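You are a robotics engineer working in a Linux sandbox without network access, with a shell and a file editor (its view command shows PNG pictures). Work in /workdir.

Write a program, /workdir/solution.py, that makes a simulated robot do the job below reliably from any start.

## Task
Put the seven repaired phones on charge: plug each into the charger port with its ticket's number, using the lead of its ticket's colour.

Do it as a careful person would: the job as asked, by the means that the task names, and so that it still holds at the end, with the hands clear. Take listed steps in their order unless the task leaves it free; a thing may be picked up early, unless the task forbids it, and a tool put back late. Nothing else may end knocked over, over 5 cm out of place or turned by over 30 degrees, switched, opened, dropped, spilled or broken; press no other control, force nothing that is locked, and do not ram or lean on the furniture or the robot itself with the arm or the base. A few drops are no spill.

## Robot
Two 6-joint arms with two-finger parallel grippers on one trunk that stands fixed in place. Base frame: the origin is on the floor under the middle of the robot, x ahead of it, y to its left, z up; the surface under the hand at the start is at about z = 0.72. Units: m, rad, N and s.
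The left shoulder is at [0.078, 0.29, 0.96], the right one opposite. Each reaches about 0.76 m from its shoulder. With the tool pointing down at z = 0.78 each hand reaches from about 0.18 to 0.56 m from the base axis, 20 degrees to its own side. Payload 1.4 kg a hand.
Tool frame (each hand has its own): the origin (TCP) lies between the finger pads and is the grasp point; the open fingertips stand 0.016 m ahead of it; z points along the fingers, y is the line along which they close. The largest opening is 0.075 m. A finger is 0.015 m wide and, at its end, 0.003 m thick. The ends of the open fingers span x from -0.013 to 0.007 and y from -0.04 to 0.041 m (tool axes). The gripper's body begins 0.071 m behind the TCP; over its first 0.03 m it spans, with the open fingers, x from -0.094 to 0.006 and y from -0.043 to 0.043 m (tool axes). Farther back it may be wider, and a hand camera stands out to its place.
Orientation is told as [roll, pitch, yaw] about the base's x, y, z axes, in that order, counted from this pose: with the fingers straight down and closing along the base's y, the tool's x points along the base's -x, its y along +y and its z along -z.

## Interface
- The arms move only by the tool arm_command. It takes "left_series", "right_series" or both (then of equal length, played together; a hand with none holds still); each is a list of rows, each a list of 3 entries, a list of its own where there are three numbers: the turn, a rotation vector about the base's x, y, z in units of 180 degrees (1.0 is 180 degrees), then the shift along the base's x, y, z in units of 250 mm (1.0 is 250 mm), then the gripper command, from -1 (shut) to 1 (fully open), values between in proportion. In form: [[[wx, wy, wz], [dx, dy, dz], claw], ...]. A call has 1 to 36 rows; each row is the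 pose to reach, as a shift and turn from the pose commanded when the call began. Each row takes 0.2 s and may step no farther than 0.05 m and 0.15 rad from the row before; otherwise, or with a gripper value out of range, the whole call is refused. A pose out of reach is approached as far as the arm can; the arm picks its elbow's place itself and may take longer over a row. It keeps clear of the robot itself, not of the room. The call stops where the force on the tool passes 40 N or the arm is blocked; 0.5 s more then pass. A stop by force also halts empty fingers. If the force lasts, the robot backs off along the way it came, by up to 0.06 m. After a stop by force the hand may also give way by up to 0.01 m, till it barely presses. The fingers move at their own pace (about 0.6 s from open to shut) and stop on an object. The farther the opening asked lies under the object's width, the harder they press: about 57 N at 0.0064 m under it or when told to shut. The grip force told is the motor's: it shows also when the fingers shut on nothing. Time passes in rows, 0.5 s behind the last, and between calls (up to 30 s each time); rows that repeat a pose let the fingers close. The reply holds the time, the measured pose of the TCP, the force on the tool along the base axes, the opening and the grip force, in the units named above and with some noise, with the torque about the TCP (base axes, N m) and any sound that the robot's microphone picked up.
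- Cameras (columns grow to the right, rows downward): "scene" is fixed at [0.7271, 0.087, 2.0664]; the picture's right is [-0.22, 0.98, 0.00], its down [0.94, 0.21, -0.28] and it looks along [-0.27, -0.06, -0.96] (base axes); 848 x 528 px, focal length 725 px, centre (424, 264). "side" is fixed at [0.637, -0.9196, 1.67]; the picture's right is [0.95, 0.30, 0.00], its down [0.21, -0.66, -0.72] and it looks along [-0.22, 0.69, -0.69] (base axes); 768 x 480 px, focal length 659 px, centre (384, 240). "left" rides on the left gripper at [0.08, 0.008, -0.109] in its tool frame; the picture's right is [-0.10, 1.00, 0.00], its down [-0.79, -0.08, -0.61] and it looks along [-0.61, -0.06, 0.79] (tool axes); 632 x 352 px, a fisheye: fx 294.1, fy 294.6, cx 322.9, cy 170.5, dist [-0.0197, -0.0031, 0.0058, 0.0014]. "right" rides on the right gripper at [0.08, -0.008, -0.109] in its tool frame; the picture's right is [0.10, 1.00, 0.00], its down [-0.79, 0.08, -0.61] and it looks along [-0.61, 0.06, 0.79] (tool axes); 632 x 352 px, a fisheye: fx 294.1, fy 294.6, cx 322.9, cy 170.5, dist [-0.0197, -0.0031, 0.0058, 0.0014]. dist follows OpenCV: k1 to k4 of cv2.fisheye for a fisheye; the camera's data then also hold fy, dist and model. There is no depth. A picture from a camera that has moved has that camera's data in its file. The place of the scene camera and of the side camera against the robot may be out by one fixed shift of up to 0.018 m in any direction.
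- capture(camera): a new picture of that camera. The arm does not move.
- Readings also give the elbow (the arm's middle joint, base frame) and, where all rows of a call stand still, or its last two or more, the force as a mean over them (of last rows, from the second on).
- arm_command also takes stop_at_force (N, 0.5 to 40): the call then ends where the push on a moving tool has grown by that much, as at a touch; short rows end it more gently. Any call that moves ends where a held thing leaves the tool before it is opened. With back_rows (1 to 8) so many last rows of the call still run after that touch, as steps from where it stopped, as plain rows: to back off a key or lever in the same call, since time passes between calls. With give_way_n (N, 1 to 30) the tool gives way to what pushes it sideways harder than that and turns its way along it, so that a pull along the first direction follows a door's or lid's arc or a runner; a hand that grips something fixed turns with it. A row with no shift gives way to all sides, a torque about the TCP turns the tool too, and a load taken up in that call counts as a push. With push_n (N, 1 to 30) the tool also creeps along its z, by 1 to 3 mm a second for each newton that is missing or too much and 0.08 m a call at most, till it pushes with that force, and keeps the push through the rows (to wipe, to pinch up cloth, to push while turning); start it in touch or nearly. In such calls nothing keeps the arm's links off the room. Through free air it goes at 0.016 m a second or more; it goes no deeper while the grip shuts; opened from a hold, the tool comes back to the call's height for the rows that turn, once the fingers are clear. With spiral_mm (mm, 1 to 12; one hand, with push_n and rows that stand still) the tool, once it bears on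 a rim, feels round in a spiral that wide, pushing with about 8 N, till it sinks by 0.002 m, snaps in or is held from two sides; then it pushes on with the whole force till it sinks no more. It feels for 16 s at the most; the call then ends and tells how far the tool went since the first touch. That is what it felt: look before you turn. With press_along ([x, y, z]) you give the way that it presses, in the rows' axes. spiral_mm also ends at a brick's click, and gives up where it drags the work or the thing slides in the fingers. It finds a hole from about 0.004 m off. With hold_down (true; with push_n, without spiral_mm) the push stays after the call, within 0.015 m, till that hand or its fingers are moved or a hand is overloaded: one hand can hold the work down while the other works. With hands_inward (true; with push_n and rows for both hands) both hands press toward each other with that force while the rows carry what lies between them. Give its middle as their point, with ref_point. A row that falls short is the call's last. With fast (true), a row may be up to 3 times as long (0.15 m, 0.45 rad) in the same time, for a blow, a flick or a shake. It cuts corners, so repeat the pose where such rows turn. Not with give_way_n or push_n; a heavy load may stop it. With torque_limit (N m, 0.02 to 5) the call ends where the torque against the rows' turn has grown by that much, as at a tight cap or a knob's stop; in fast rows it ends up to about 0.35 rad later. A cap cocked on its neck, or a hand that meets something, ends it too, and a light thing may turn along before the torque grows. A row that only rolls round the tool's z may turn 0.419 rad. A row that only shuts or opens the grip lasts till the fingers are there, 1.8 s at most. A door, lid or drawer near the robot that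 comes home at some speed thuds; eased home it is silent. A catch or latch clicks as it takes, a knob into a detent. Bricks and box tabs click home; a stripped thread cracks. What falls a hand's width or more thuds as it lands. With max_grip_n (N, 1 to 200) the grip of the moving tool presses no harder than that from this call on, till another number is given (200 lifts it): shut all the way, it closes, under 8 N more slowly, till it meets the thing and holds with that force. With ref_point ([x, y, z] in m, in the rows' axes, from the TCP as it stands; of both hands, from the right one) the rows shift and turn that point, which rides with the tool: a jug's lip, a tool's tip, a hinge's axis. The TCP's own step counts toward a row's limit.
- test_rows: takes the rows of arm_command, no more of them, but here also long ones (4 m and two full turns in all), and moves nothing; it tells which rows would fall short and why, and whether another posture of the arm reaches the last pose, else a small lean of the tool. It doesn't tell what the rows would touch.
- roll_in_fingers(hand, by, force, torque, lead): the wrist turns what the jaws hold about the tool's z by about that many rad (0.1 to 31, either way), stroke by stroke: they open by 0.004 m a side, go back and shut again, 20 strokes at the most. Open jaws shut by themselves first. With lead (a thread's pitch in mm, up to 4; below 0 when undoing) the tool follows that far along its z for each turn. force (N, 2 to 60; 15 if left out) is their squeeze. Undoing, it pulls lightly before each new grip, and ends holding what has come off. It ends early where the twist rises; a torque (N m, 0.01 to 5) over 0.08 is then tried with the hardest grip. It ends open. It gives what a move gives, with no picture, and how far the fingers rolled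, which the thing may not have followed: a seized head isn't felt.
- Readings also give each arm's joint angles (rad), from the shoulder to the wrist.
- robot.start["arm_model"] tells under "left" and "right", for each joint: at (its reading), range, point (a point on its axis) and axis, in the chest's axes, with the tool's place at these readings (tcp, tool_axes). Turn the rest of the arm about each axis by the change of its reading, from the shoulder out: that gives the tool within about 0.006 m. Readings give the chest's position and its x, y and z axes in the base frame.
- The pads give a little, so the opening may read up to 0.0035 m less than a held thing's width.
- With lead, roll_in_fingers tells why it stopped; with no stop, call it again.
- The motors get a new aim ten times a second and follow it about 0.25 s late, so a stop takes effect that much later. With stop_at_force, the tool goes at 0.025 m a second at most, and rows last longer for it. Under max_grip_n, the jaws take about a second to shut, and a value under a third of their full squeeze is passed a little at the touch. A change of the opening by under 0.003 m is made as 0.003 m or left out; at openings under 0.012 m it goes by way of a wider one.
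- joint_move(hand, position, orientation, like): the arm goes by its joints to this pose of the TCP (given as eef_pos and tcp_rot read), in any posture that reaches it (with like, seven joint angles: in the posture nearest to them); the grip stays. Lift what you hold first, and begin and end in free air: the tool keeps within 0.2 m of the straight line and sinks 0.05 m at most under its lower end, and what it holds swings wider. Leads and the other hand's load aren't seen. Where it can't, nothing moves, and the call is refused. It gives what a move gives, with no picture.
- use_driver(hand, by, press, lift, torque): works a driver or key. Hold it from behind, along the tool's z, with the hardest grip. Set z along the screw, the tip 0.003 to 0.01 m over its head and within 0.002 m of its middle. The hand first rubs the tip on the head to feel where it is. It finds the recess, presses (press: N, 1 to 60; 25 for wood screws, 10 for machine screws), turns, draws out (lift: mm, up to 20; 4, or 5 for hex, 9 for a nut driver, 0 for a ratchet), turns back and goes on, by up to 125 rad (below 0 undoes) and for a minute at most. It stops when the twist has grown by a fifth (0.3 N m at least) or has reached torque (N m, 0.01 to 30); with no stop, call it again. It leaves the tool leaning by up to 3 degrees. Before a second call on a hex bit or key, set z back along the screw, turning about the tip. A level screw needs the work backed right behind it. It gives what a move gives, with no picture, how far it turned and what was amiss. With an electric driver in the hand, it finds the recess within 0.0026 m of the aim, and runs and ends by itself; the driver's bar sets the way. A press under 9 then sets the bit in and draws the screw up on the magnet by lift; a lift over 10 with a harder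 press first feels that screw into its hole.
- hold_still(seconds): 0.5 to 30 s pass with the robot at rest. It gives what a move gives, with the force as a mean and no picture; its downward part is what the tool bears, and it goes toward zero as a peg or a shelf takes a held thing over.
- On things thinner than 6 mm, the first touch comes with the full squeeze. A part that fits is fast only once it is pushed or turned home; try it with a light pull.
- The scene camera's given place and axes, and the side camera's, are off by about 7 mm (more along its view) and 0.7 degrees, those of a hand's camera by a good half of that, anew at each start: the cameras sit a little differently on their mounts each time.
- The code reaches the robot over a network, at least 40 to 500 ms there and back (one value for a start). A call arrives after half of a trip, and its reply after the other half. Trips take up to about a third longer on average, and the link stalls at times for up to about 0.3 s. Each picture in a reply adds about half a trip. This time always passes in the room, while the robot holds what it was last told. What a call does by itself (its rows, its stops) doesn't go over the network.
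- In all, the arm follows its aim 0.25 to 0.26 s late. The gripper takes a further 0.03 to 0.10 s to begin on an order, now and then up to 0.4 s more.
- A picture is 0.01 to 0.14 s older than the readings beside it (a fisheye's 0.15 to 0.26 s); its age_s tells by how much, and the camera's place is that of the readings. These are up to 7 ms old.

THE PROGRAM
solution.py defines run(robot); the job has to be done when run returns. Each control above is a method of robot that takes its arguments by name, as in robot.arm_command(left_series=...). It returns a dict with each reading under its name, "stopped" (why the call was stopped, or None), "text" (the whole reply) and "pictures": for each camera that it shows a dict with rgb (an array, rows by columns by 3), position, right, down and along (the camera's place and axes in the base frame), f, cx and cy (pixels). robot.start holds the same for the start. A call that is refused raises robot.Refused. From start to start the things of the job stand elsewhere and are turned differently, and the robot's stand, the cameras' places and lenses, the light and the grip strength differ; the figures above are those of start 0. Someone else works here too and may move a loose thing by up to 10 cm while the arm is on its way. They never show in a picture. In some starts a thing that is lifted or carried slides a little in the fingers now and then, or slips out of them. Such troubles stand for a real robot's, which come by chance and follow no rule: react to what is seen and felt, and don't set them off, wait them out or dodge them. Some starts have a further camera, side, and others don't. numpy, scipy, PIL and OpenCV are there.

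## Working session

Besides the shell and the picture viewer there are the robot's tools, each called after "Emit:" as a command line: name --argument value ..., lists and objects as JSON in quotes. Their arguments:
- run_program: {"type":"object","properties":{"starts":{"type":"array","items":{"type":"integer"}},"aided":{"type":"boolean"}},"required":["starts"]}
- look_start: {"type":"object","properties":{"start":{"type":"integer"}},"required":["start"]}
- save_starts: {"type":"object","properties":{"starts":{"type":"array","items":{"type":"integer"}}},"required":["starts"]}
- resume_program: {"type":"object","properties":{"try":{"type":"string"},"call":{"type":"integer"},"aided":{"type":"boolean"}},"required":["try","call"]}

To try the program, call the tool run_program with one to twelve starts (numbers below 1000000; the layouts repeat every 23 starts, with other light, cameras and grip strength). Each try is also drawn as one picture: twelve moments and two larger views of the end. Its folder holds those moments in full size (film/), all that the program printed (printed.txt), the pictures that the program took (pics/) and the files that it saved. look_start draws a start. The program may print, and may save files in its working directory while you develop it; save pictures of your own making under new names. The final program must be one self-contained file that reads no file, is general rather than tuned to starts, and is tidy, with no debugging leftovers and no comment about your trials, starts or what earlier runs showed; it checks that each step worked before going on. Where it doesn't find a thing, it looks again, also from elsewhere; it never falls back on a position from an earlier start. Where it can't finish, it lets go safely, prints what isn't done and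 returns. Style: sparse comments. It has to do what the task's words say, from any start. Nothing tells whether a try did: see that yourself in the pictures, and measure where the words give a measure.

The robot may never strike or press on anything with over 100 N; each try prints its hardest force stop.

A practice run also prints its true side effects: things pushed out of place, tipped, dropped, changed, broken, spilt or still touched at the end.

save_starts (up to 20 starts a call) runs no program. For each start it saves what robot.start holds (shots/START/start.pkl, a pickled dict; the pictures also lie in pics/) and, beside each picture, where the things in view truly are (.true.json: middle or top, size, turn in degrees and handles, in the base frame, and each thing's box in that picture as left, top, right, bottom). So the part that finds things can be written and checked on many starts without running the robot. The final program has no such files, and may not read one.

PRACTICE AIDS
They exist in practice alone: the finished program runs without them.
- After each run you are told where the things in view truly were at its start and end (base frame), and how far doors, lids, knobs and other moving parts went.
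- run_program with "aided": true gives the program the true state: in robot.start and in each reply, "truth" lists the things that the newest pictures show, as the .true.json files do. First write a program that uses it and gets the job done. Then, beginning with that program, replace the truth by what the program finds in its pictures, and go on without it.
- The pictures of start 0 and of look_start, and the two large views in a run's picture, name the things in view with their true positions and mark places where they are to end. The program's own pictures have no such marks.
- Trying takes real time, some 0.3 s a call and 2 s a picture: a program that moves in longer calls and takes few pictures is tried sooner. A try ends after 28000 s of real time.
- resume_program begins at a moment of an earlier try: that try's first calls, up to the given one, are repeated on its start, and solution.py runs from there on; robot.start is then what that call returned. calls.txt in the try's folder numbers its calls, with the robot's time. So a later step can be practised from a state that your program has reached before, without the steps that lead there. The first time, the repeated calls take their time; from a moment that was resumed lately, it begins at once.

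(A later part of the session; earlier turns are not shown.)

View /workdir/v/a.png

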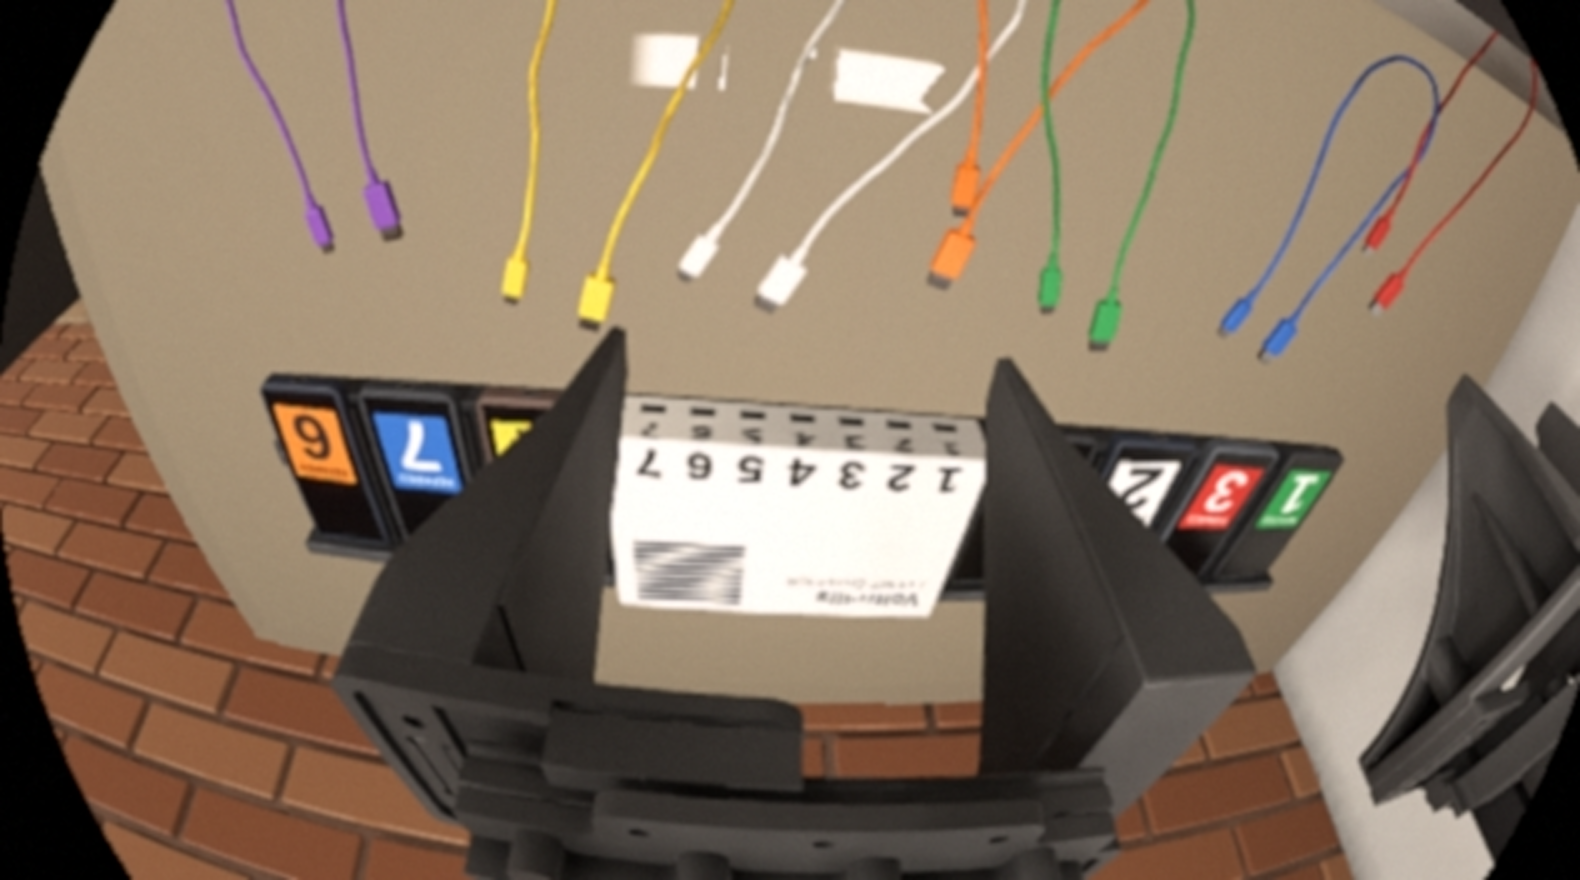

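View /workdir/v/b.png

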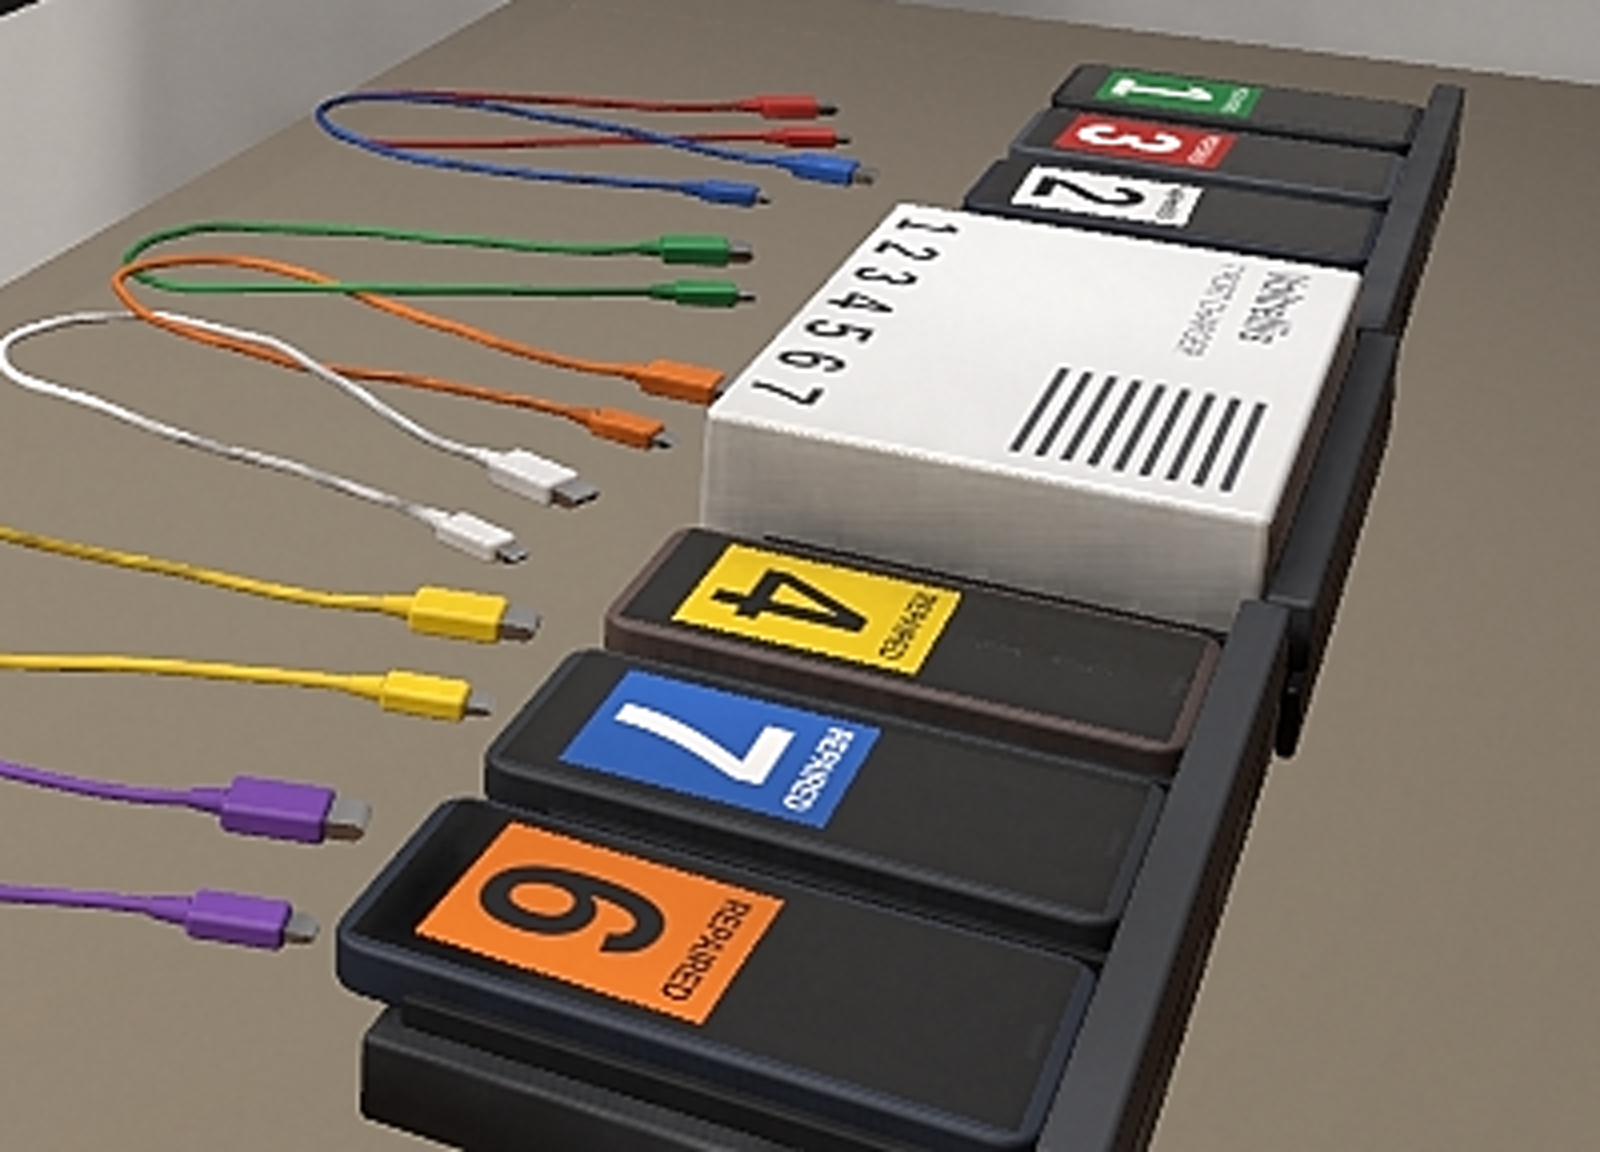

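```bash
mkdir -p /workdir/dev && cd /workdir && cat > dev/base0.py <<'EOF'
import numpy as np, cv2, pickle, time
from scipy.spatial.transform import Rotation as Rot
R0 = np.diag([-1., 1., -1.])
def rot_of(rpy): return Rot.from_euler('xyz', rpy).as_matrix() @ R0
def rv(R): return Rot.from_matrix(R).as_rotvec()
LOG=[]
class Bot:
    def __init__(s, robot):
        s.r=robot; s.last=robot.start; s.g={'left':1.0,'right':1.0}
    def pos(s,h): return np.array(s.last[h+'_eef_pos'])
    def rot(s,h): return rot_of(s.last[h+'_tcp_rot'])
    def note(s,tag,rep):
        s.last={**s.last,**rep}
        LOG.append((tag,rep))
    def rel(s,h,d,w=(0,0,0),g=None,n=None,hold=0,tag='',**kw):
        d=np.array(d,float); w=np.array(w,float)
        if g is not None: s.g[h]=g
        if n is None: n=int(max(1,np.ceil(np.linalg.norm(d)/0.03),np.ceil(np.linalg.norm(w)/0.12)))
        rows=[[list(w*k/n/np.pi),list(d*k/n/0.25),s.g[h]] for k in range(1,n+1)]
        rows+= [rows[-1]]*hold
        t=time.time()
        rep=s.r.arm_command(**{h+'_series':rows},**kw)
        s.note(tag,rep)
        print(tag,h,'d',np.round(d,4),'->',rep[h+'_eef_pos'],rep[h+'_tcp_rot'],'F',rep[h+'_ft_force'],'w',rep[h+'_gripper_width'],rep['stopped'],list(rep.get('pictures',{})),'t',rep['clock'],'real %.1f'%(time.time()-t))
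        return rep
    def go(s,h,p,rpy,**kw):
        return s.rel(h,np.array(p)-s.pos(h),rv(rot_of(rpy)@s.rot(h).T),**kw)
    def cap(s,c,tag=''):
        t=time.time()
        rep=s.r.capture(camera=c); s.note(tag,rep)
        print('cap',tag,c,list(rep['pictures']),'real %.1f'%(time.time()-t))
        return rep['pictures'][c]
def save():
    pickle.dump(LOG,open('log.pkl','wb'))
EOF
cat dev/base0.py > solution.py; cat >> solution.py <<'EOF'
def run(robot):
    b=Bot(robot)
    print([a for a in dir(robot) if not a.startswith('_')])
    P=-np.radians(25)
    try:
        r=b.go('left',[0.30,0.30,0.95],[0,0,0]); print(r['text'])
        b.go('right',[0.46,-0.08,0.84],[0,P,0]); b.cap('right','a')
        b.go('right',[0.47,-0.08,0.77],[0,P,0]); b.cap('right','b'); b.cap('side')
        b.go('right',[0.48,-0.08,0.77],[0,P,0],g=-0.5,hold=3); b.cap('right','c')
        b.go('right',[0.48,-0.25,0.78],[0,P,0]); b.cap('right','d')
        b.go('right',[0.48,-0.33,0.765],[0,P,0],g=1); b.cap('right','e'); b.cap('side')
        b.go('right',[0.42,-0.19,0.77],[0,P,0]); b.cap('right','f')
        for d in [(0,0.002,0)]*4+[(0,-0.002,0)]*6+[(0,0,0.002)]*4+[(0,0,-0.002)]*6+[(0.002,0,0)]*4+[(-0.002,0,0)]*6:
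            b.rel('right',d)
        b.go('right',[0.40,-0.03,0.90],[0,0,0],g=-0.5)
        b.go('left',[0.42,0.13,0.88],[0,-0.6,-1.4],g=1)
        b.cap('left','g')
        r=b.cap('scene')
        print(b.last['text'])
    finally:
        save()
EOF
```

```text
(no output)
```

Emit:
run_program --starts '[0]' --aided true

```text
start 0: the program ran to its end; ended at 49 s after 49 calls; force stops 0; side effects: none; picture: runs/003_start0/film.png
truly, at the start (base frame, m): green lead middle [0.288, 0.076, 0.723]; wide green plug middle [0.422, 0.114, 0.724], turned -84.0 degrees; narrow green plug middle [0.404, 0.071, 0.723], turned -79.0 degrees; red lead middle [0.22, 0.374, 0.722]; wide red plug middle [0.358, 0.35, 0.724], turned -112.0 degrees; narrow red plug middle [0.318, 0.309, 0.724], turned -98.0 degrees; white lead middle [0.3, -0.048, 0.723]; wide white plug middle [0.419, -0.081, 0.724], turned -115.0 degrees; narrow white plug middle [0.407, -0.126, 0.723], turned -119.0 degrees; purple lead middle [0.265, -0.359, 0.722]; wide purple plug middle [0.383, -0.308, 0.724], turned -77.0 degrees; narrow purple plug middle [0.394, -0.355, 0.723], turned -77.0 degrees; yellow lead middle [0.309, -0.175, 0.722]; wide yellow plug middle [0.438, -0.183, 0.724], turned -104.0 degrees; narrow yellow plug middle [0.426, -0.229, 0.723], turned -104.0 degrees; blue lead middle [0.286, 0.268, 0.723]
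truly, at the end (base frame, m): green lead middle [0.288, 0.076, 0.723]; wide green plug middle [0.422, 0.114, 0.724], turned -84.0 degrees; narrow green plug middle [0.404, 0.071, 0.723], turned -79.0 degrees; red lead middle [0.22, 0.374, 0.722]; wide red plug middle [0.358, 0.35, 0.724], turned -112.0 degrees; narrow red plug middle [0.318, 0.309, 0.724], turned -98.0 degrees; white lead middle [0.3, -0.048, 0.723]; wide white plug middle [0.419, -0.081, 0.724], turned -115.0 degrees; narrow white plug middle [0.407, -0.126, 0.723], turned -119.0 degrees; purple lead middle [0.265, -0.359, 0.722]; wide purple plug middle [0.383, -0.308, 0.724], turned -77.0 degrees; narrow purple plug middle [0.394, -0.355, 0.723], turned -77.0 degrees; yellow lead middle [0.309, -0.175, 0.722]; wide yellow plug middle [0.438, -0.183, 0.724], turned -104.0 degrees; narrow yellow plug middle [0.426, -0.229, 0.723], turned -104.0 degrees; blue lead middle [0.286, 0.268, 0.723]
 right d [ 0.     0.    -0.002] -> [0.4173, -0.1939, 0.7719] [-0.005, -0.427, 0.005] F [-0.8, 0.6, 1.0] w 0.075 None [] t 28.4 real 0.6
 right d [ 0.     0.    -0.002] -> [0.4188, -0.1934, 0.7723] [-0.004, -0.435, 0.005] F [2.5, 0.3, 0.1] w 0.075 None [] t 29.4 real 0.8
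 right d [ 0.     0.    -0.002] -> [0.4193, -0.1936, 0.7712] [-0.002, -0.435, 0.005] F [0.5, -0.8, 0.4] w 0.075 None [] t 30.3 real 0.4
 right d [ 0.     0.    -0.002] -> [0.4198, -0.1931, 0.7689] [-0.002, -0.436, 0.005] F [0.3, -0.2, 1.9] w 0.075 None [] t 31.3 real 0.5
 right d [ 0.     0.    -0.002] -> [0.42, -0.1932, 0.7668] [-0.002, -0.434, 0.005] F [0.4, 0.0, 1.3] w 0.075 None [] t 32.2 real 0.6
 right d [ 0.     0.    -0.002] -> [0.4201, -0.1923, 0.7651] [-0.002, -0.436, 0.007] F [3.3, 1.2, -1.0] w 0.075 None [] t 33.1 real 0.5
 right d [0.002 0.    0.   ] -> [0.4196, -0.1942, 0.7633] [-0.004, -0.431, 0.005] F [-2.2, 0.0, 0.1] w 0.075 None [] t 34.0 real 0.4
 right d [0.002 0.    0.   ] -> [0.4225, -0.1932, 0.7643] [-0.002, -0.438, 0.005] F [-2.2, -0.5, 0.2] w 0.075 None [] t 35.0 real 0.7
 right d [0.002 0.    0.   ] -> [0.4241, -0.1929, 0.7639] [-0.001, -0.436, 0.007] F [-4.3, -1.9, 0.5] w 0.075 None [] t 35.9 real 0.4
 right d [0.002 0.    0.   ] -> [0.4267, -0.1934, 0.7639] [0.0, -0.438, 0.003] F [-1.7, -0.6, 1.5] w 0.075 None [] t 36.8 real 0.4
 right d [-0.002  0.     0.   ] -> [0.4267, -0.1932, 0.764] [0.0, -0.438, 0.005] F [-0.6, 0.9, -0.9] w 0.075 None [] t 37.8 real 0.5
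 right d [-0.002  0.     0.   ] -> [0.4233, -0.1942, 0.7621] [-0.004, -0.431, 0.007] F [0.5, 0.8, -0.9] w 0.075 None [] t 38.7 real 0.4
 right d [-0.002  0.     0.   ] -> [0.4203, -0.1943, 0.7614] [-0.005, -0.426, 0.009] F [0.8, 0.8, -0.6] w 0.075 None [] t 39.6 real 0.4
 right d [-0.002  0.     0.   ] -> [0.4185, -0.1949, 0.7615] [-0.005, -0.427, 0.009] F [0.7, 0.8, 0.6] w 0.075 None [] t 40.5 real 0.8
 right d [-0.002  0.     0.   ] -> [0.4168, -0.1946, 0.7609] [-0.005, -0.426, 0.009] F [1.4, -0.9, -0.5] w 0.075 None [] t 41.5 real 0.5
 right d [-0.002  0.     0.   ] -> [0.4143, -0.1946, 0.7607] [-0.005, -0.426, 0.009] F [1.1, 0.2, -0.6] w 0.075 None [] t 42.4 real 0.4
 right d [-0.0143  0.1646  0.1393] -> [0.3993, -0.0315, 0.9034] [0.0, -0.007, -0.001] F [-6.7, -5.7, -2.5] w 0.0192 None [] t 44.7 real 1.1
 left d [ 0.12   -0.1707 -0.0696] -> [0.4181, 0.132, 0.8803] [-0.012, -0.599, -1.388] F [-4.3, 1.1, -0.3] w 0.075 None [] t 48.0 real 1.7
cap g left ['left'] real 1.7
cap  scene ['scene'] real 0.9
taken
```

```bash
cd /workdir; ls -R runs/003_start0 | head -60; cat runs/003_start0/printed.txt; head -20 runs/003_start0/calls.txt
```

```text
runs/003_start0:
calls.txt
film
film.png
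log.pkl
pics
printed.txt
solution.py

runs/003_start0/film:
00_0s.png
01_6s.png
02_12s.png
03_17s.png
04_23s.png
05_28s.png
06_28s.png
07_34s.png
08_40s.png
09_45s.png
10_49s.png
11_49s.png

runs/003_start0/pics:
000_left.json
000_left.png
000_right.json
000_right.png
000_scene.json
000_scene.png
000_side.json
000_side.png
003_right.json
003_right.png
006_right.json
006_right.png
007_side.json
007_side.png
009_right.json
009_right.png
011_right.json
011_right.png
014_right.json
014_right.png
015_side.json
015_side.png
017_right.json
017_right.png
056_left.json
056_left.png
057_scene.json
057_scene.png
['Refused', 'start']
 left d [-0.0012  0.1539 -0.0201] -> [0.3005, 0.2998, 0.9499] [0.006, 0.005, 0.0] F [3.6, -0.4, 1.0] w 0.075 None [] t 1.9 real 1.2
clock: 1.9
left_eef_pos: [0.3005, 0.2998, 0.9499]
left_tcp_rot: [0.006, 0.005, 0.0]
left_ft_force: [3.6, -0.4, 1.0]
left_wrist_torque: [0.0, 0.05, 0.02]
left_gripper_width: 0.075
left_grip_force: 0.1
left_joint angles: [0.003, 0.059, 0.0, 1.885, 1.203, 1.576, 0.003]
left_elbow: [0.096, 0.3001, 1.2239]
right_eef_pos: [0.3194, -0.0986, 0.9697]
right_tcp_rot: [-0.005, -0.004, 0.005]
right_ft_force: [-0.4, 0.1, -0.6]
right_wrist_torque: [-0.02, 0.0, 0.01]
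right_gripper_width: 0.075
right_grip_force: 0.1
right_joint angles: [0.59, 0.356, 0.0, 1.445, 1.34, 1.578, 0.585]
right_elbow: [0.153, -0.2381, 1.2071]
left joints allow a turn about the tool's z of: [2.094, -2.094]
chest position: [-0.0001, -0.0001, 0.9602]
chest axes: [[1.0, 0.0, 0.0], [0.0, 1.0, 0.0], [0.0, 0.0, 1.0]]
 right d [ 0.1406  0.0186 -0.1297] -> [0.4581, -0.0789, 0.8427] [0.009, -0.431, 0.0] F [-5.0, -2.4, 1.1] w 0.075 None [] t 4.0 real 1.2
cap a right ['right'] real 2.1
 right d [ 0.0119 -0.0011 -0.0727] -> [0.4716, -0.079, 0.7713] [-0.002, -0.44, -0.003] F [-3.7, -1.6, 1.4] w 0.075 None [] t 5.7 real 0.9
cap b right ['right'] real 1.3
cap  side ['side'] real 0.8
 right d [ 0.0084 -0.001  -0.0013] -> [0.4756, -0.0818, 0.7673] [-0.009, -0.426, 0.009] F [-3.3, 0.2, 1.4] w 0.0192 None [] t 7.8 real 1.2
cap c right ['right'] real 1.1
 right d [ 0.0044 -0.1682  0.0127] -> [0.4852, -0.2498, 0.7769] [-0.002, -0.442, -0.007] F [3.9, 1.2, -2.1] w 0.0192 None [] t 10.1 real 1.4
cap d right ['right'] real 1.0
 right d [-0.0052 -0.0802 -0.0119] -> [0.4806, -0.3308, 0.7699] [0.004, -0.446, -0.004] F [1.9, -0.4, 0.5] w 0.075 None [] t 11.7 real 0.6
cap e right ['right'] real 1.4
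cap  side ['side'] real 0.9
 right d [-6.060e-02  1.408e-01  1.000e-04] -> [0.4198, -0.191, 0.7649] [0.002, -0.43, 0.005] F [-1.7, -1.5, 0.3] w 0.075 None [] t 14.3 real 1.0
cap f right ['right'] real 1.2
 right d [0.    0.002 0.   ] -> [0.4182, -0.188, 0.7649] [0.002, -0.43, 0.008] F [0.2, 0.5, 0.3] w 0.075 None [] t 15.5 real 0.5
 right d [0.    0.002 0.   ] -> [0.4173, -0.186, 0.7648] [0.002, -0.427, 0.008] F [-1.0, -0.2, -1.2] w 0.075 None [] t 16.4 real 0.4
 right d [0.    0.002 0.   ] -> [0.4175, -0.1846, 0.7652] [0.002, -0.427, 0.008] F [-0.7, 0.0, 0.0] w 0.075 None [] t 17.4 real 0.6
 right d [0.    0.002 0.   ] -> [0.4179, -0.1827, 0.7661] [0.002, -0.429, 0.007] F [2.0, 0.0, -0.5] w 0.075 None [] t 18.3 real 0.7
 right d [ 0.    -0.002  0.   ] -> [0.4179, -0.183, 0.7661] [0.003, -0.429, 0.005] F [1.4, 0.0, -0.3] w 0.075 None [] t 19.2 real 0.5
 right d [ 0.    -0.002  0.   ] -> [0.4182, -0.1843, 0.766] [0.002, -0.429, 0.005] F [0.7, 0.5, -1.1] w 0.075 None [] t 20.1 real 0.6
 right d [ 0.    -0.002  0.   ] -> [0.4188, -0.1857, 0.7661] [0.0, -0.429, 0.005] F [0.7, 0.9, -0.3] w 0.075 None [] t 21.1 real 0.6
 right d [ 0.    -0.002  0.   ] -> [0.4178, -0.1884, 0.7653] [-0.002, -0.426, 0.005] F [0.0, 1.4, -0.8] w 0.075 None [] t 22.0 real 0.6
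 right d [ 0.    -0.002  0.   ] -> [0.4181, -0.1906, 0.7652] [-0.003, -0.426, 0.005] F [1.0, 0.8, -1.1] w 0.075 None [] t 22.9 real 0.6
 right d [ 0.    -0.002  0.   ] -> [0.4179, -0.1928, 0.765] [-0.005, -0.428, 0.007] F [1.0, 0.5, -0.2] w 0.075 None [] t 23.8 real 0.8
 right d [0.    0.    0.002] -> [0.4185, -0.1929, 0.7668] [-0.003, -0.431, 0.007] F [2.6, 0.8, -2.1] w 0.075 None [] t 24.7 real 0.4
 right d [0.    0.    0.002] -> [0.4189, -0.1935, 0.769] [-0.003, -0.433, 0.005] F [0.5, 0.7, -1.3] w 0.075 None [] t 25.7 real 0.5
 right d [0.    0.    0.002] -> [0.4182, -0.1936, 0.77] [-0.004, -0.429, 0.005] F [0.9, 0.2, -1.7] w 0.075 None [] t 26.6 real 0.5
 right d [0.    0.    0.002] -> [0.4173, -0.1939, 0.7721] [-0.005, -0.429, 0.005] F [0.2, 0.9, -2.0] w 0.075 None [] t 27.5 real 0.6
 right d [ 0.     0.    -0.002] -> [0.4173, -0.1939, 0.7719] [-0.005, -0.427, 0.005] F [-0.8, 0.6, 1.0] w 0.075 None [] t 28.4 real 0.6
 right d [ 0.     0.    -0.002] -> [0.4188, -0.1934, 0.7723] [-0.004, -0.435, 0.005] F [2.5, 0.3, 0.1] w 0.075 None [] t 29.4 real 0.8
 right d [ 0.     0.    -0.002] -> [0.4193, -0.1936, 0.7712] [-0.002, -0.435, 0.005] F [0.5, -0.8, 0.4] w 0.075 None [] t 30.3 real 0.4
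 right d [ 0.     0.    -0.002] -> [0.4198, -0.1931, 0.7689] [-0.002, -0.436, 0.005] F [0.3, -0.2, 1.9] w 0.075 None [] t 31.3 real 0.5
 right d [ 0.     0.    -0.002] -> [0.42, -0.1932, 0.7668] [-0.002, -0.434, 0.005] F [0.4, 0.0, 1.3] w 0.075 None [] t 32.2 real 0.6
 right d [ 0.     0.    -0.002] -> [0.4201, -0.1923, 0.7651] [-0.002, -0.436, 0.007] F [3.3, 1.2, -1.0] w 0.075 None [] t 33.1 real 0.5
 right d [0.002 0.    0.   ] -> [0.4196, -0.1942, 0.7633] [-0.004, -0.431, 0.005] F [-2.2, 0.0, 0.1] w 0.075 None [] t 34.0 real 0.4
 right d [0.002 0.    0.   ] -> [0.4225, -0.1932, 0.7643] [-0.002, -0.438, 0.005] F [-2.2, -0.5, 0.2] w 0.075 None [] t 35.0 real 0.7
 right d [0.002 0.    0.   ] -> [0.4241, -0.1929, 0.7639] [-0.001, -0.436, 0.007] F [-4.3, -1.9, 0.5] w 0.075 None [] t 35.9 real 0.4
 right d [0.002 0.    0.   ] -> [0.4267, -0.1934, 0.7639] [0.0, -0.438, 0.003] F [-1.7, -0.6, 1.5] w 0.075 None [] t 36.8 real 0.4
 right d [-0.002  0.     0.   ] -> [0.4267, -0.1932, 0.764] [0.0, -0.438, 0.005] F [-0.6, 0.9, -0.9] w 0.075 None [] t 37.8 real 0.5
 right d [-0.002  0.     0.   ] -> [0.4233, -0.1942, 0.7621] [-0.004, -0.431, 0.007] F [0.5, 0.8, -0.9] w 0.075 None [] t 38.7 real 0.4
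 right d [-0.002  0.     0.   ] -> [0.4203, -0.1943, 0.7614] [-0.005, -0.426, 0.009] F [0.8, 0.8, -0.6] w 0.075 None [] t 39.6 real 0.4
 right d [-0.002  0.     0.   ] -> [0.4185, -0.1949, 0.7615] [-0.005, -0.427, 0.009] F [0.7, 0.8, 0.6] w 0.075 None [] t 40.5 real 0.8
 right d [-0.002  0.     0.   ] -> [0.4168, -0.1946, 0.7609] [-0.005, -0.426, 0.009] F [1.4, -0.9, -0.5] w 0.075 None [] t 41.5 real 0.5
 right d [-0.002  0.     0.   ] -> [0.4143, -0.1946, 0.7607] [-0.005, -0.426, 0.009] F [1.1, 0.2, -0.6] w 0.075 None [] t 42.4 real 0.4
 right d [-0.0143  0.1646  0.1393] -> [0.3993, -0.0315, 0.9034] [0.0, -0.007, -0.001] F [-6.7, -5.7, -2.5] w 0.0192 None [] t 44.7 real 1.1
 left d [ 0.12   -0.1707 -0.0696] -> [0.4181, 0.132, 0.8803] [-0.012, -0.599, -1.388] F [-4.3, 1.1, -0.3] w 0.075 None [] t 48.0 real 1.7
cap g left ['left'] real 1.7
cap  scene ['scene'] real 0.9
taken
1 1.9 s arm_command
2 4.0 s arm_command
3 4.2 s capture
4 5.7 s arm_command
5 5.8 s capture
6 6.2 s capture
7 7.8 s arm_command
8 8.0 s capture
9 10.1 s arm_command
10 10.3 s capture
11 11.7 s arm_command
12 11.9 s capture
13 12.2 s capture
14 14.3 s arm_command
15 14.5 s capture
16 15.5 s arm_command
17 16.4 s arm_command
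18 17.4 s arm_command
19 18.3 s arm_command
20 19.2 s arm_command
```

```bash
cd /workdir; cat > dev/mont.py <<'EOF'
import sys,cv2,numpy as np
# usage: mont.py out scale cols [crop x0,y0,x1,y1] files...
out,scale,cols=sys.argv[1],float(sys.argv[2]),int(sys.argv[3]); a=sys.argv[4:]
crop=None
if a[0].count(',')==3: crop=[int(x) for x in a[0].split(',')]; a=a[1:]
ims=[]
for f in a:
    im=cv2.imread(f)
    if crop: im=im[crop[1]:crop[3],crop[0]:crop[2]]
    im=cv2.resize(im,None,fx=scale,fy=scale,interpolation=cv2.INTER_CUBIC if scale>1 else cv2.INTER_AREA)
    cv2.putText(im,f.split('/')[-1][:-4],(3,14),0,0.5,(0,255,255),1)
    ims.append(im)
h=max(i.shape[0] for i in ims); w=max(i.shape[1] for i in ims)
ims=[cv2.copyMakeBorder(i,0,h-i.shape[0],0,w-i.shape[1],0) for i in ims]
while len(ims)%cols: ims.append(ims[0]*0)
cv2.imwrite(out,np.vstack([np.hstack(ims[k:k+cols]) for k in range(0,len(ims),cols)]))
EOF
R=runs/003_start0/pics; python3 dev/mont.py v/a.png 1.4 2 $R/003_right.png $R/006_right.png $R/009_right.png $R/011_right.png $R/014_right.png $R/017_right.png; python3 dev/mont.py v/b.png 1.2 2 $R/007_side.png $R/015_side.png $R/056_left.png $R/057_scene.png
python3 -c "
import pickle
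L=pickle.load(open('runs/003_start0/log.pkl','rb'))
for tag,r in L:
    if tag in ('a','e'): print(tag,[ (t if 'plug' not in t['name'] and 'lead' not in t['name'] else t['name']) for t in r['truth']] if isinstance(r['truth'],list) else r['truth']); print(r.keys())
"
```

```text
a ['green lead', 'wide green plug', 'narrow green plug', 'red lead', 'wide red plug', 'narrow red plug', 'white lead', 'wide white plug', 'narrow white plug', 'purple lead', 'wide purple plug', 'narrow purple plug', 'yellow lead', 'wide yellow plug', 'narrow yellow plug', 'blue lead']
dict_keys(['stopped', 'text', 'taken', 'truth', 'pictures'])
e ['green lead', 'wide green plug', 'narrow green plug', 'red lead', 'wide red plug', 'narrow red plug', 'white lead', 'wide white plug', 'narrow white plug', 'purple lead', 'wide purple plug', 'narrow purple plug', 'yellow lead', 'wide yellow plug', 'narrow yellow plug', 'blue lead']
dict_keys(['stopped', 'text', 'taken', 'truth', 'pictures'])
```

View /workdir/v/a.png

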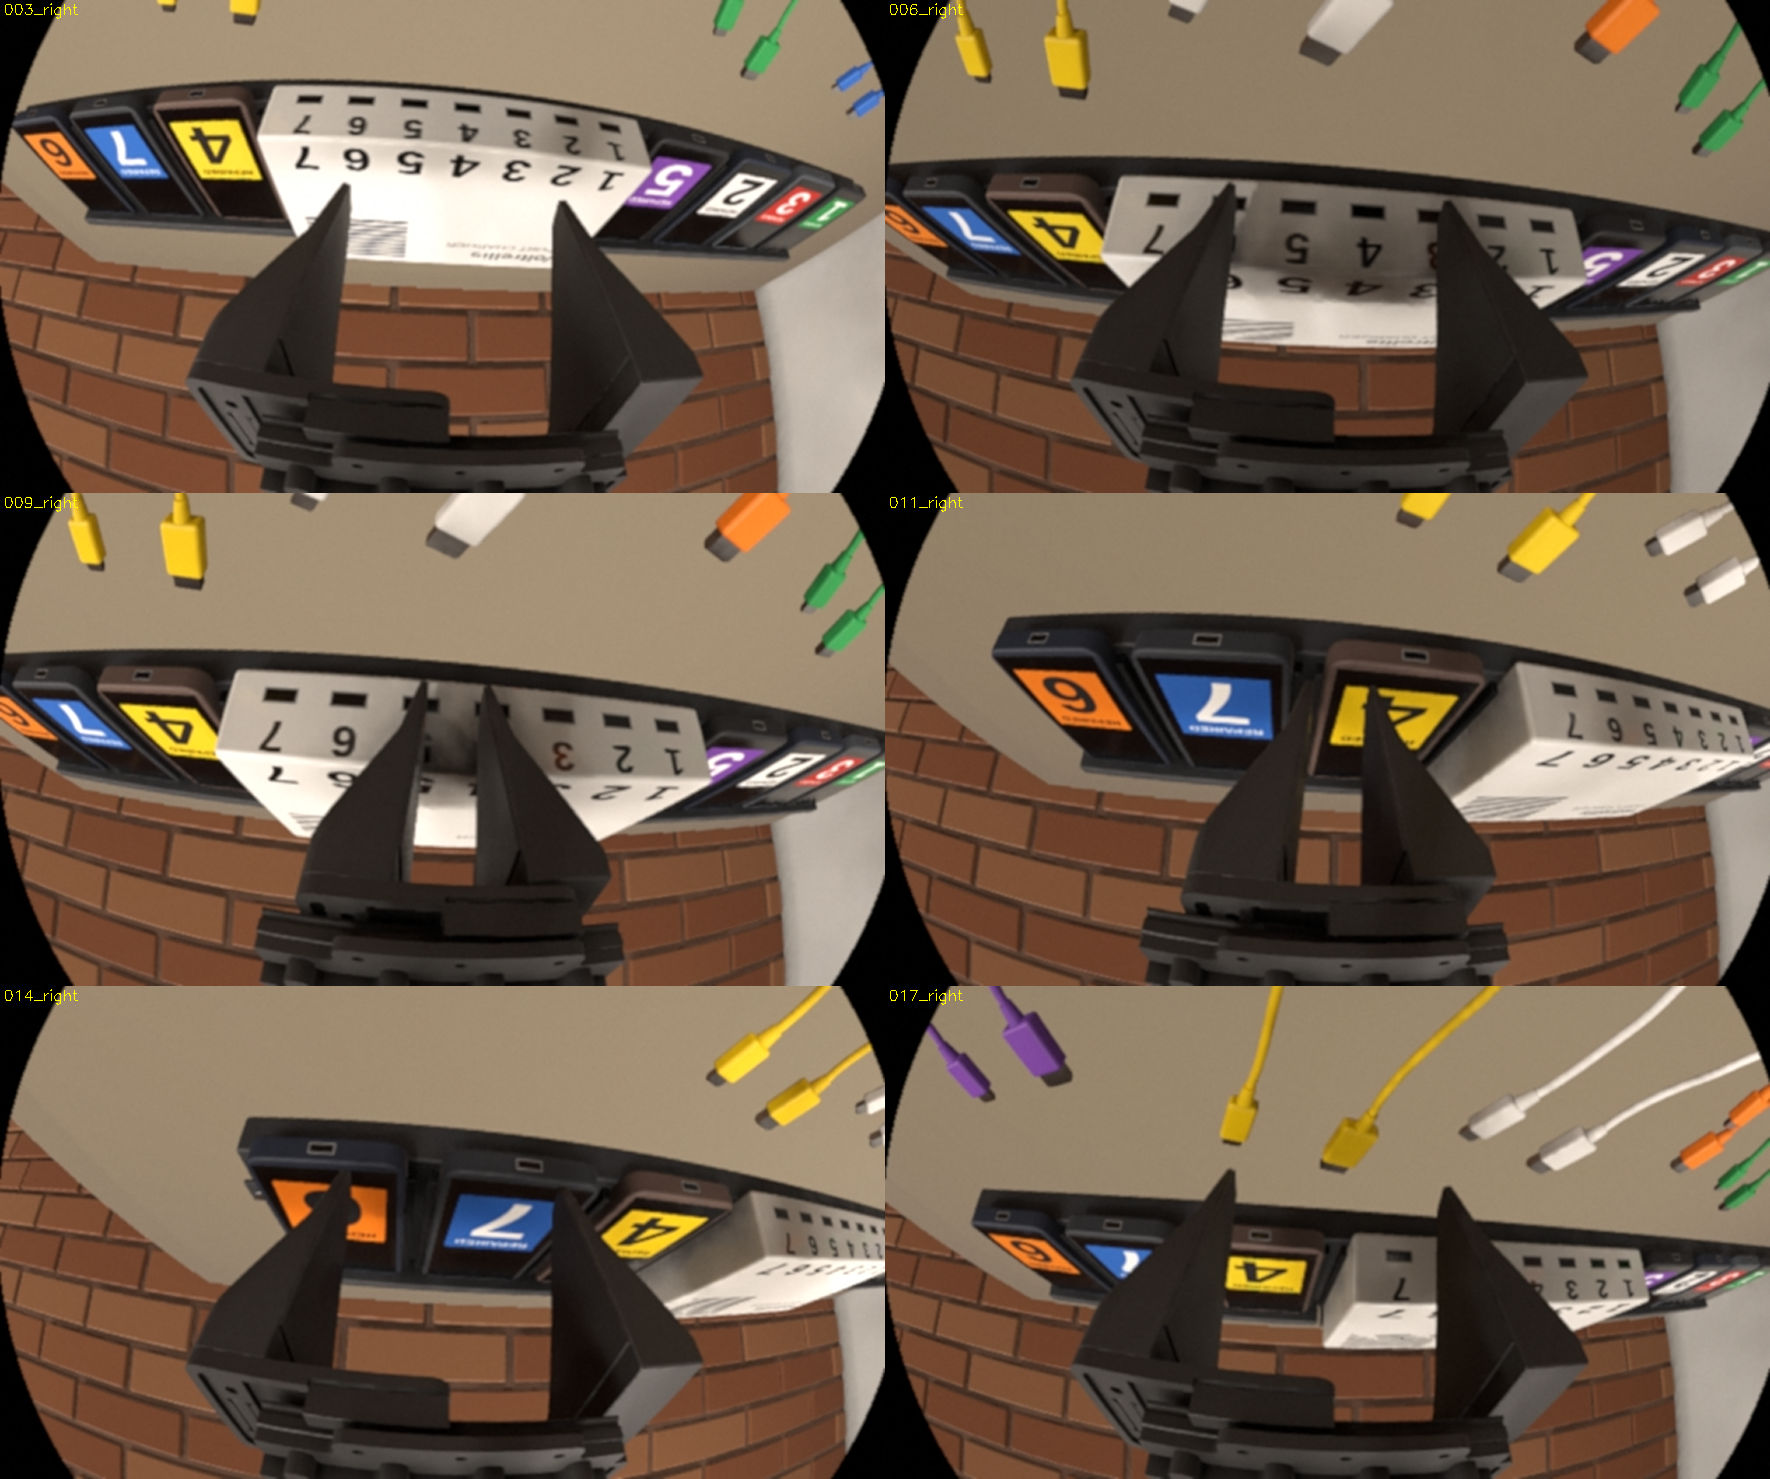

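View /workdir/v/b.png

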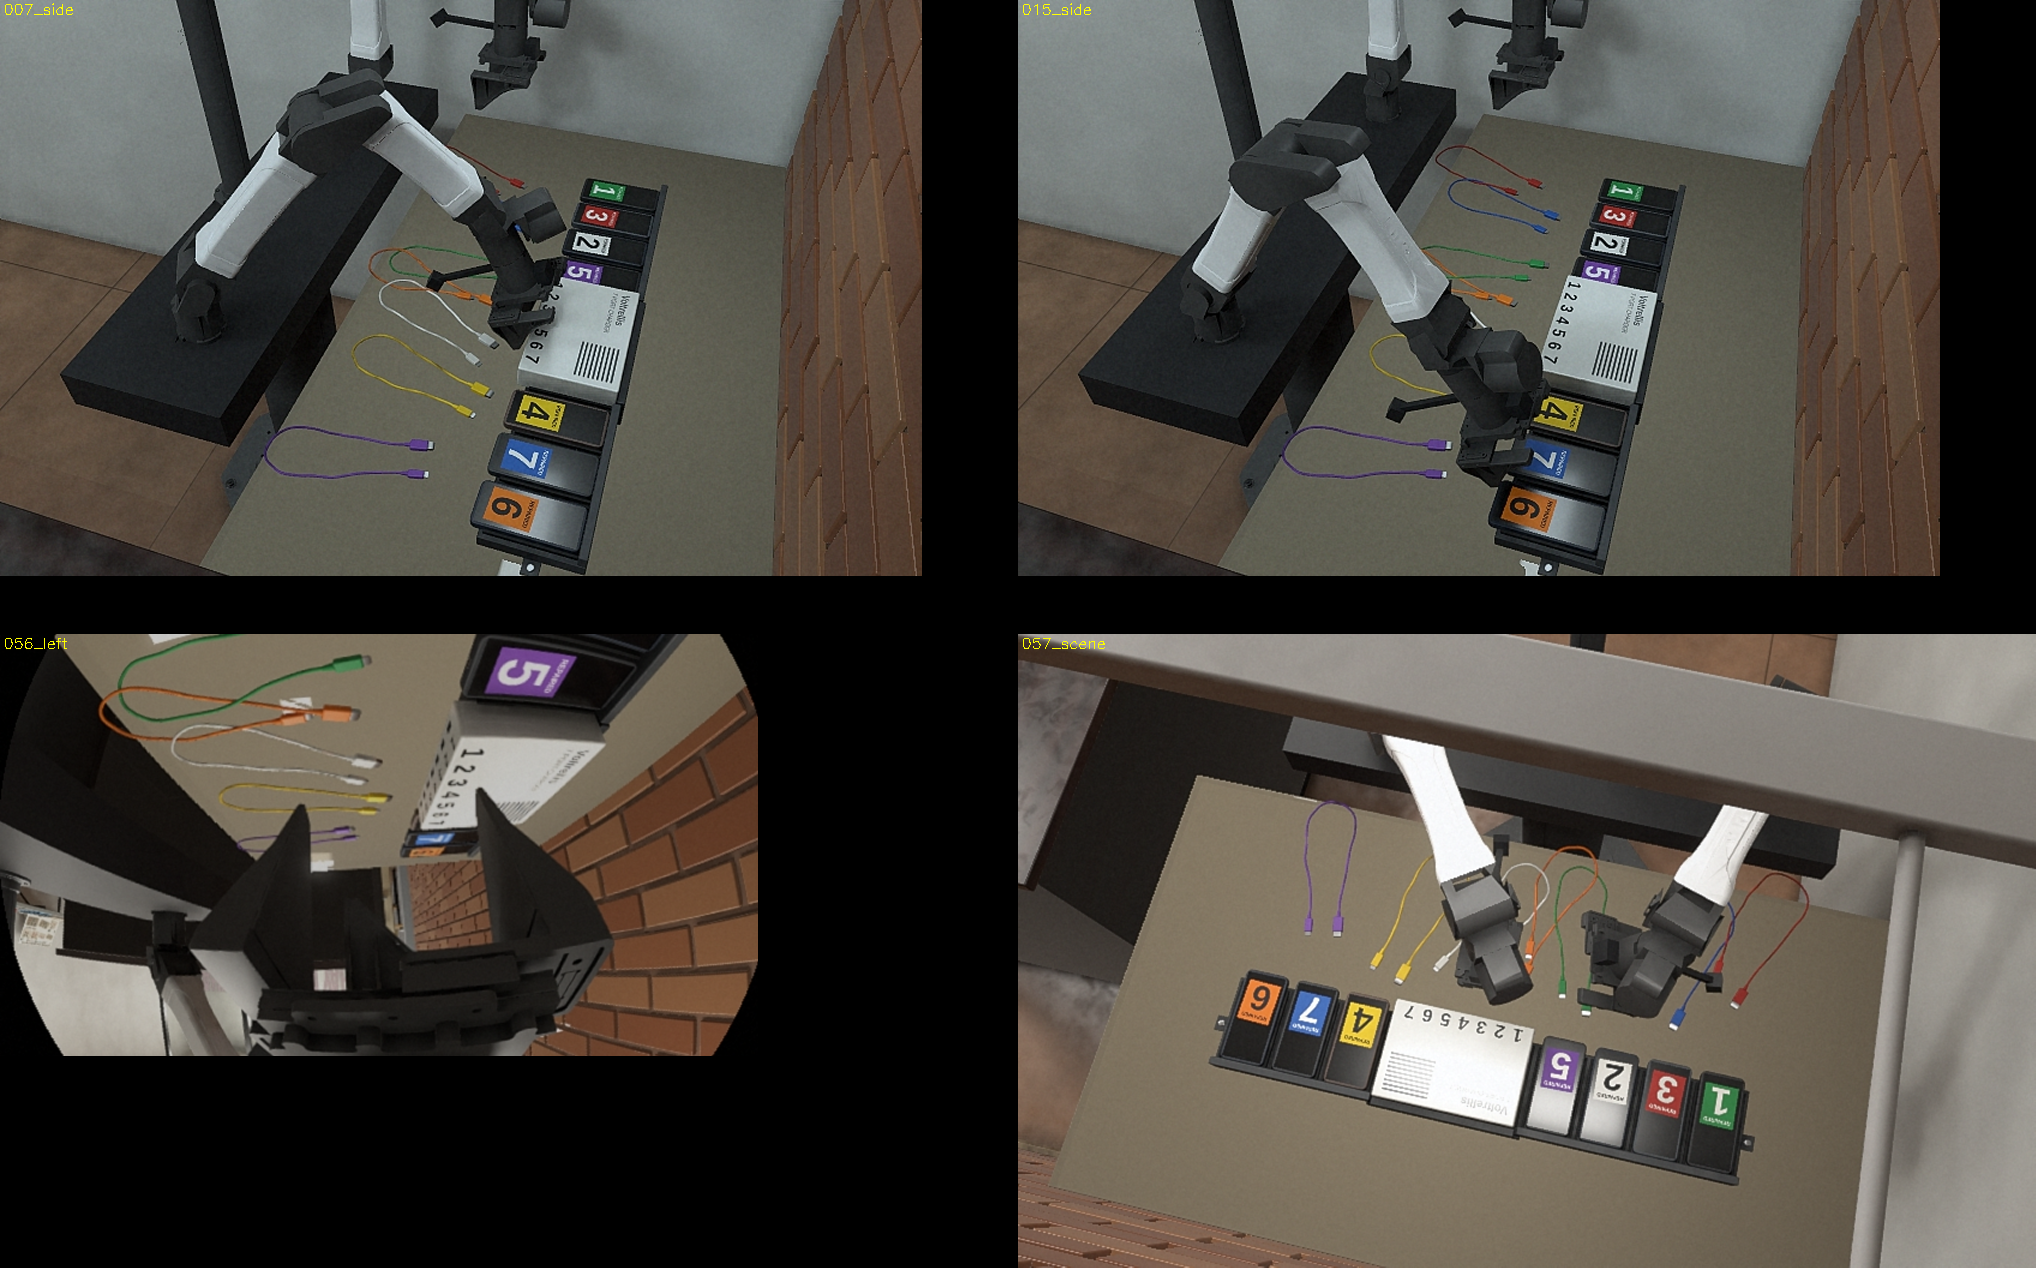

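```bash
cd /workdir; cat > dev/geo.py <<'EOF'
import numpy as np, cv2, pickle, json
from scipy.spatial.transform import Rotation as Rot
from scipy.optimize import least_squares
class Cam:
    def __init__(s,pic,R=None,p=None):
        s.pic=pic; s.rgb=pic.get('rgb')
        s.p=np.array(pic['position'],float) if p is None else p
        if R is None:
            R=np.array([pic['right'],pic['down'],pic['along']],float).T
            u,_,v=np.linalg.svd(R); R=u@v
        s.R=R; s.f=np.array([pic['f'],pic.get('fy',pic['f'])]); s.c=np.array([pic['cx'],pic['cy']])
        s.k=np.array(pic['dist']) if pic.get('model')=='fisheye' else None
    def moved(s,x): return Cam(s.pic,Rot.from_rotvec(x[:3]).as_matrix()@s.R,s.p+x[3:6])
    def proj(s,P):
        q=(np.asarray(P,float)-s.p)@s.R
        if s.k is None: return q[...,:2]/q[...,2:]*s.f+s.c
        r=np.hypot(q[...,0],q[...,1])+1e-12; t=np.arctan2(r,q[...,2]); t2=t*t
        td=t*(1+t2*(s.k[0]+t2*(s.k[1]+t2*(s.k[2]+t2*s.k[3]))))
        return q[...,:2]*(td/r)[...,None]*s.f+s.c
    def ray(s,uv):
        m=(np.asarray(uv,float)-s.c)/s.f
        if s.k is None:
            d=np.concatenate([m,np.ones(m.shape[:-1]+(1,))],-1); d/=np.linalg.norm(d,axis=-1,keepdims=True)
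        else:
            td=np.hypot(m[...,0],m[...,1])+1e-12; t=td.copy()
            for _ in range(6):
                t2=t*t; t=td/(1+t2*(s.k[0]+t2*(s.k[1]+t2*(s.k[2]+t2*s.k[3]))))
            d=np.concatenate([m*(np.sin(t)/td)[...,None],np.cos(t)[...,None]],-1)
        return d@s.R.T
    def onz(s,uv,z):
        d=s.ray(uv); return s.p+d*((z-s.p[2])/d[...,2])[...,None]
def ortho(cam,o,ex,ey,w,h,res):
    u,v=np.meshgrid(np.arange(w)*res,np.arange(h)*res)
    P=np.array(o)+u[...,None]*np.array(ex)+v[...,None]*np.array(ey)
    uv=cam.proj(P).astype(np.float32)
    return cv2.remap(cam.rgb,uv[...,0],uv[...,1],cv2.INTER_CUBIC)
EOF
cat > dev/t1.py <<'EOF'
import sys; sys.path.insert(0,'dev')
from geo import *
ims=[]
for i in [0,1,6,13]:
    s=pickle.load(open(f'shots/{i}/start.pkl','rb'))
    T=json.load(open(f'shots/{i}/pics/000_scene.true.json'))['things']
    row=[]
    for c in ['left','right']:
        cam=Cam(s['pictures'][c]); im=cv2.resize(cam.rgb[:,:,::-1],None,fx=1.4,fy=1.4)
        for t in T:
            if 'plug' in t['name']:
                u=cam.proj(t['centre'])*1.4; cv2.circle(im,tuple(int(x) for x in u),3,(255,0,255),-1)
        row.append(im[:300])
    ims.append(np.hstack(row))
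cv2.imwrite('v/a.png',np.vstack(ims))
s=pickle.load(open(f'shots/6/start.pkl','rb'))
cam=Cam(s['pictures']['scene'])
im=ortho(cam,[0.75,0.4,0.75],[0,-1,0],[-1,0,0],1900,600,0.0005)
cv2.imwrite('v/b.png',im[:,:,::-1])
EOF
python3 dev/t1.py
```

```text
(no output)
```

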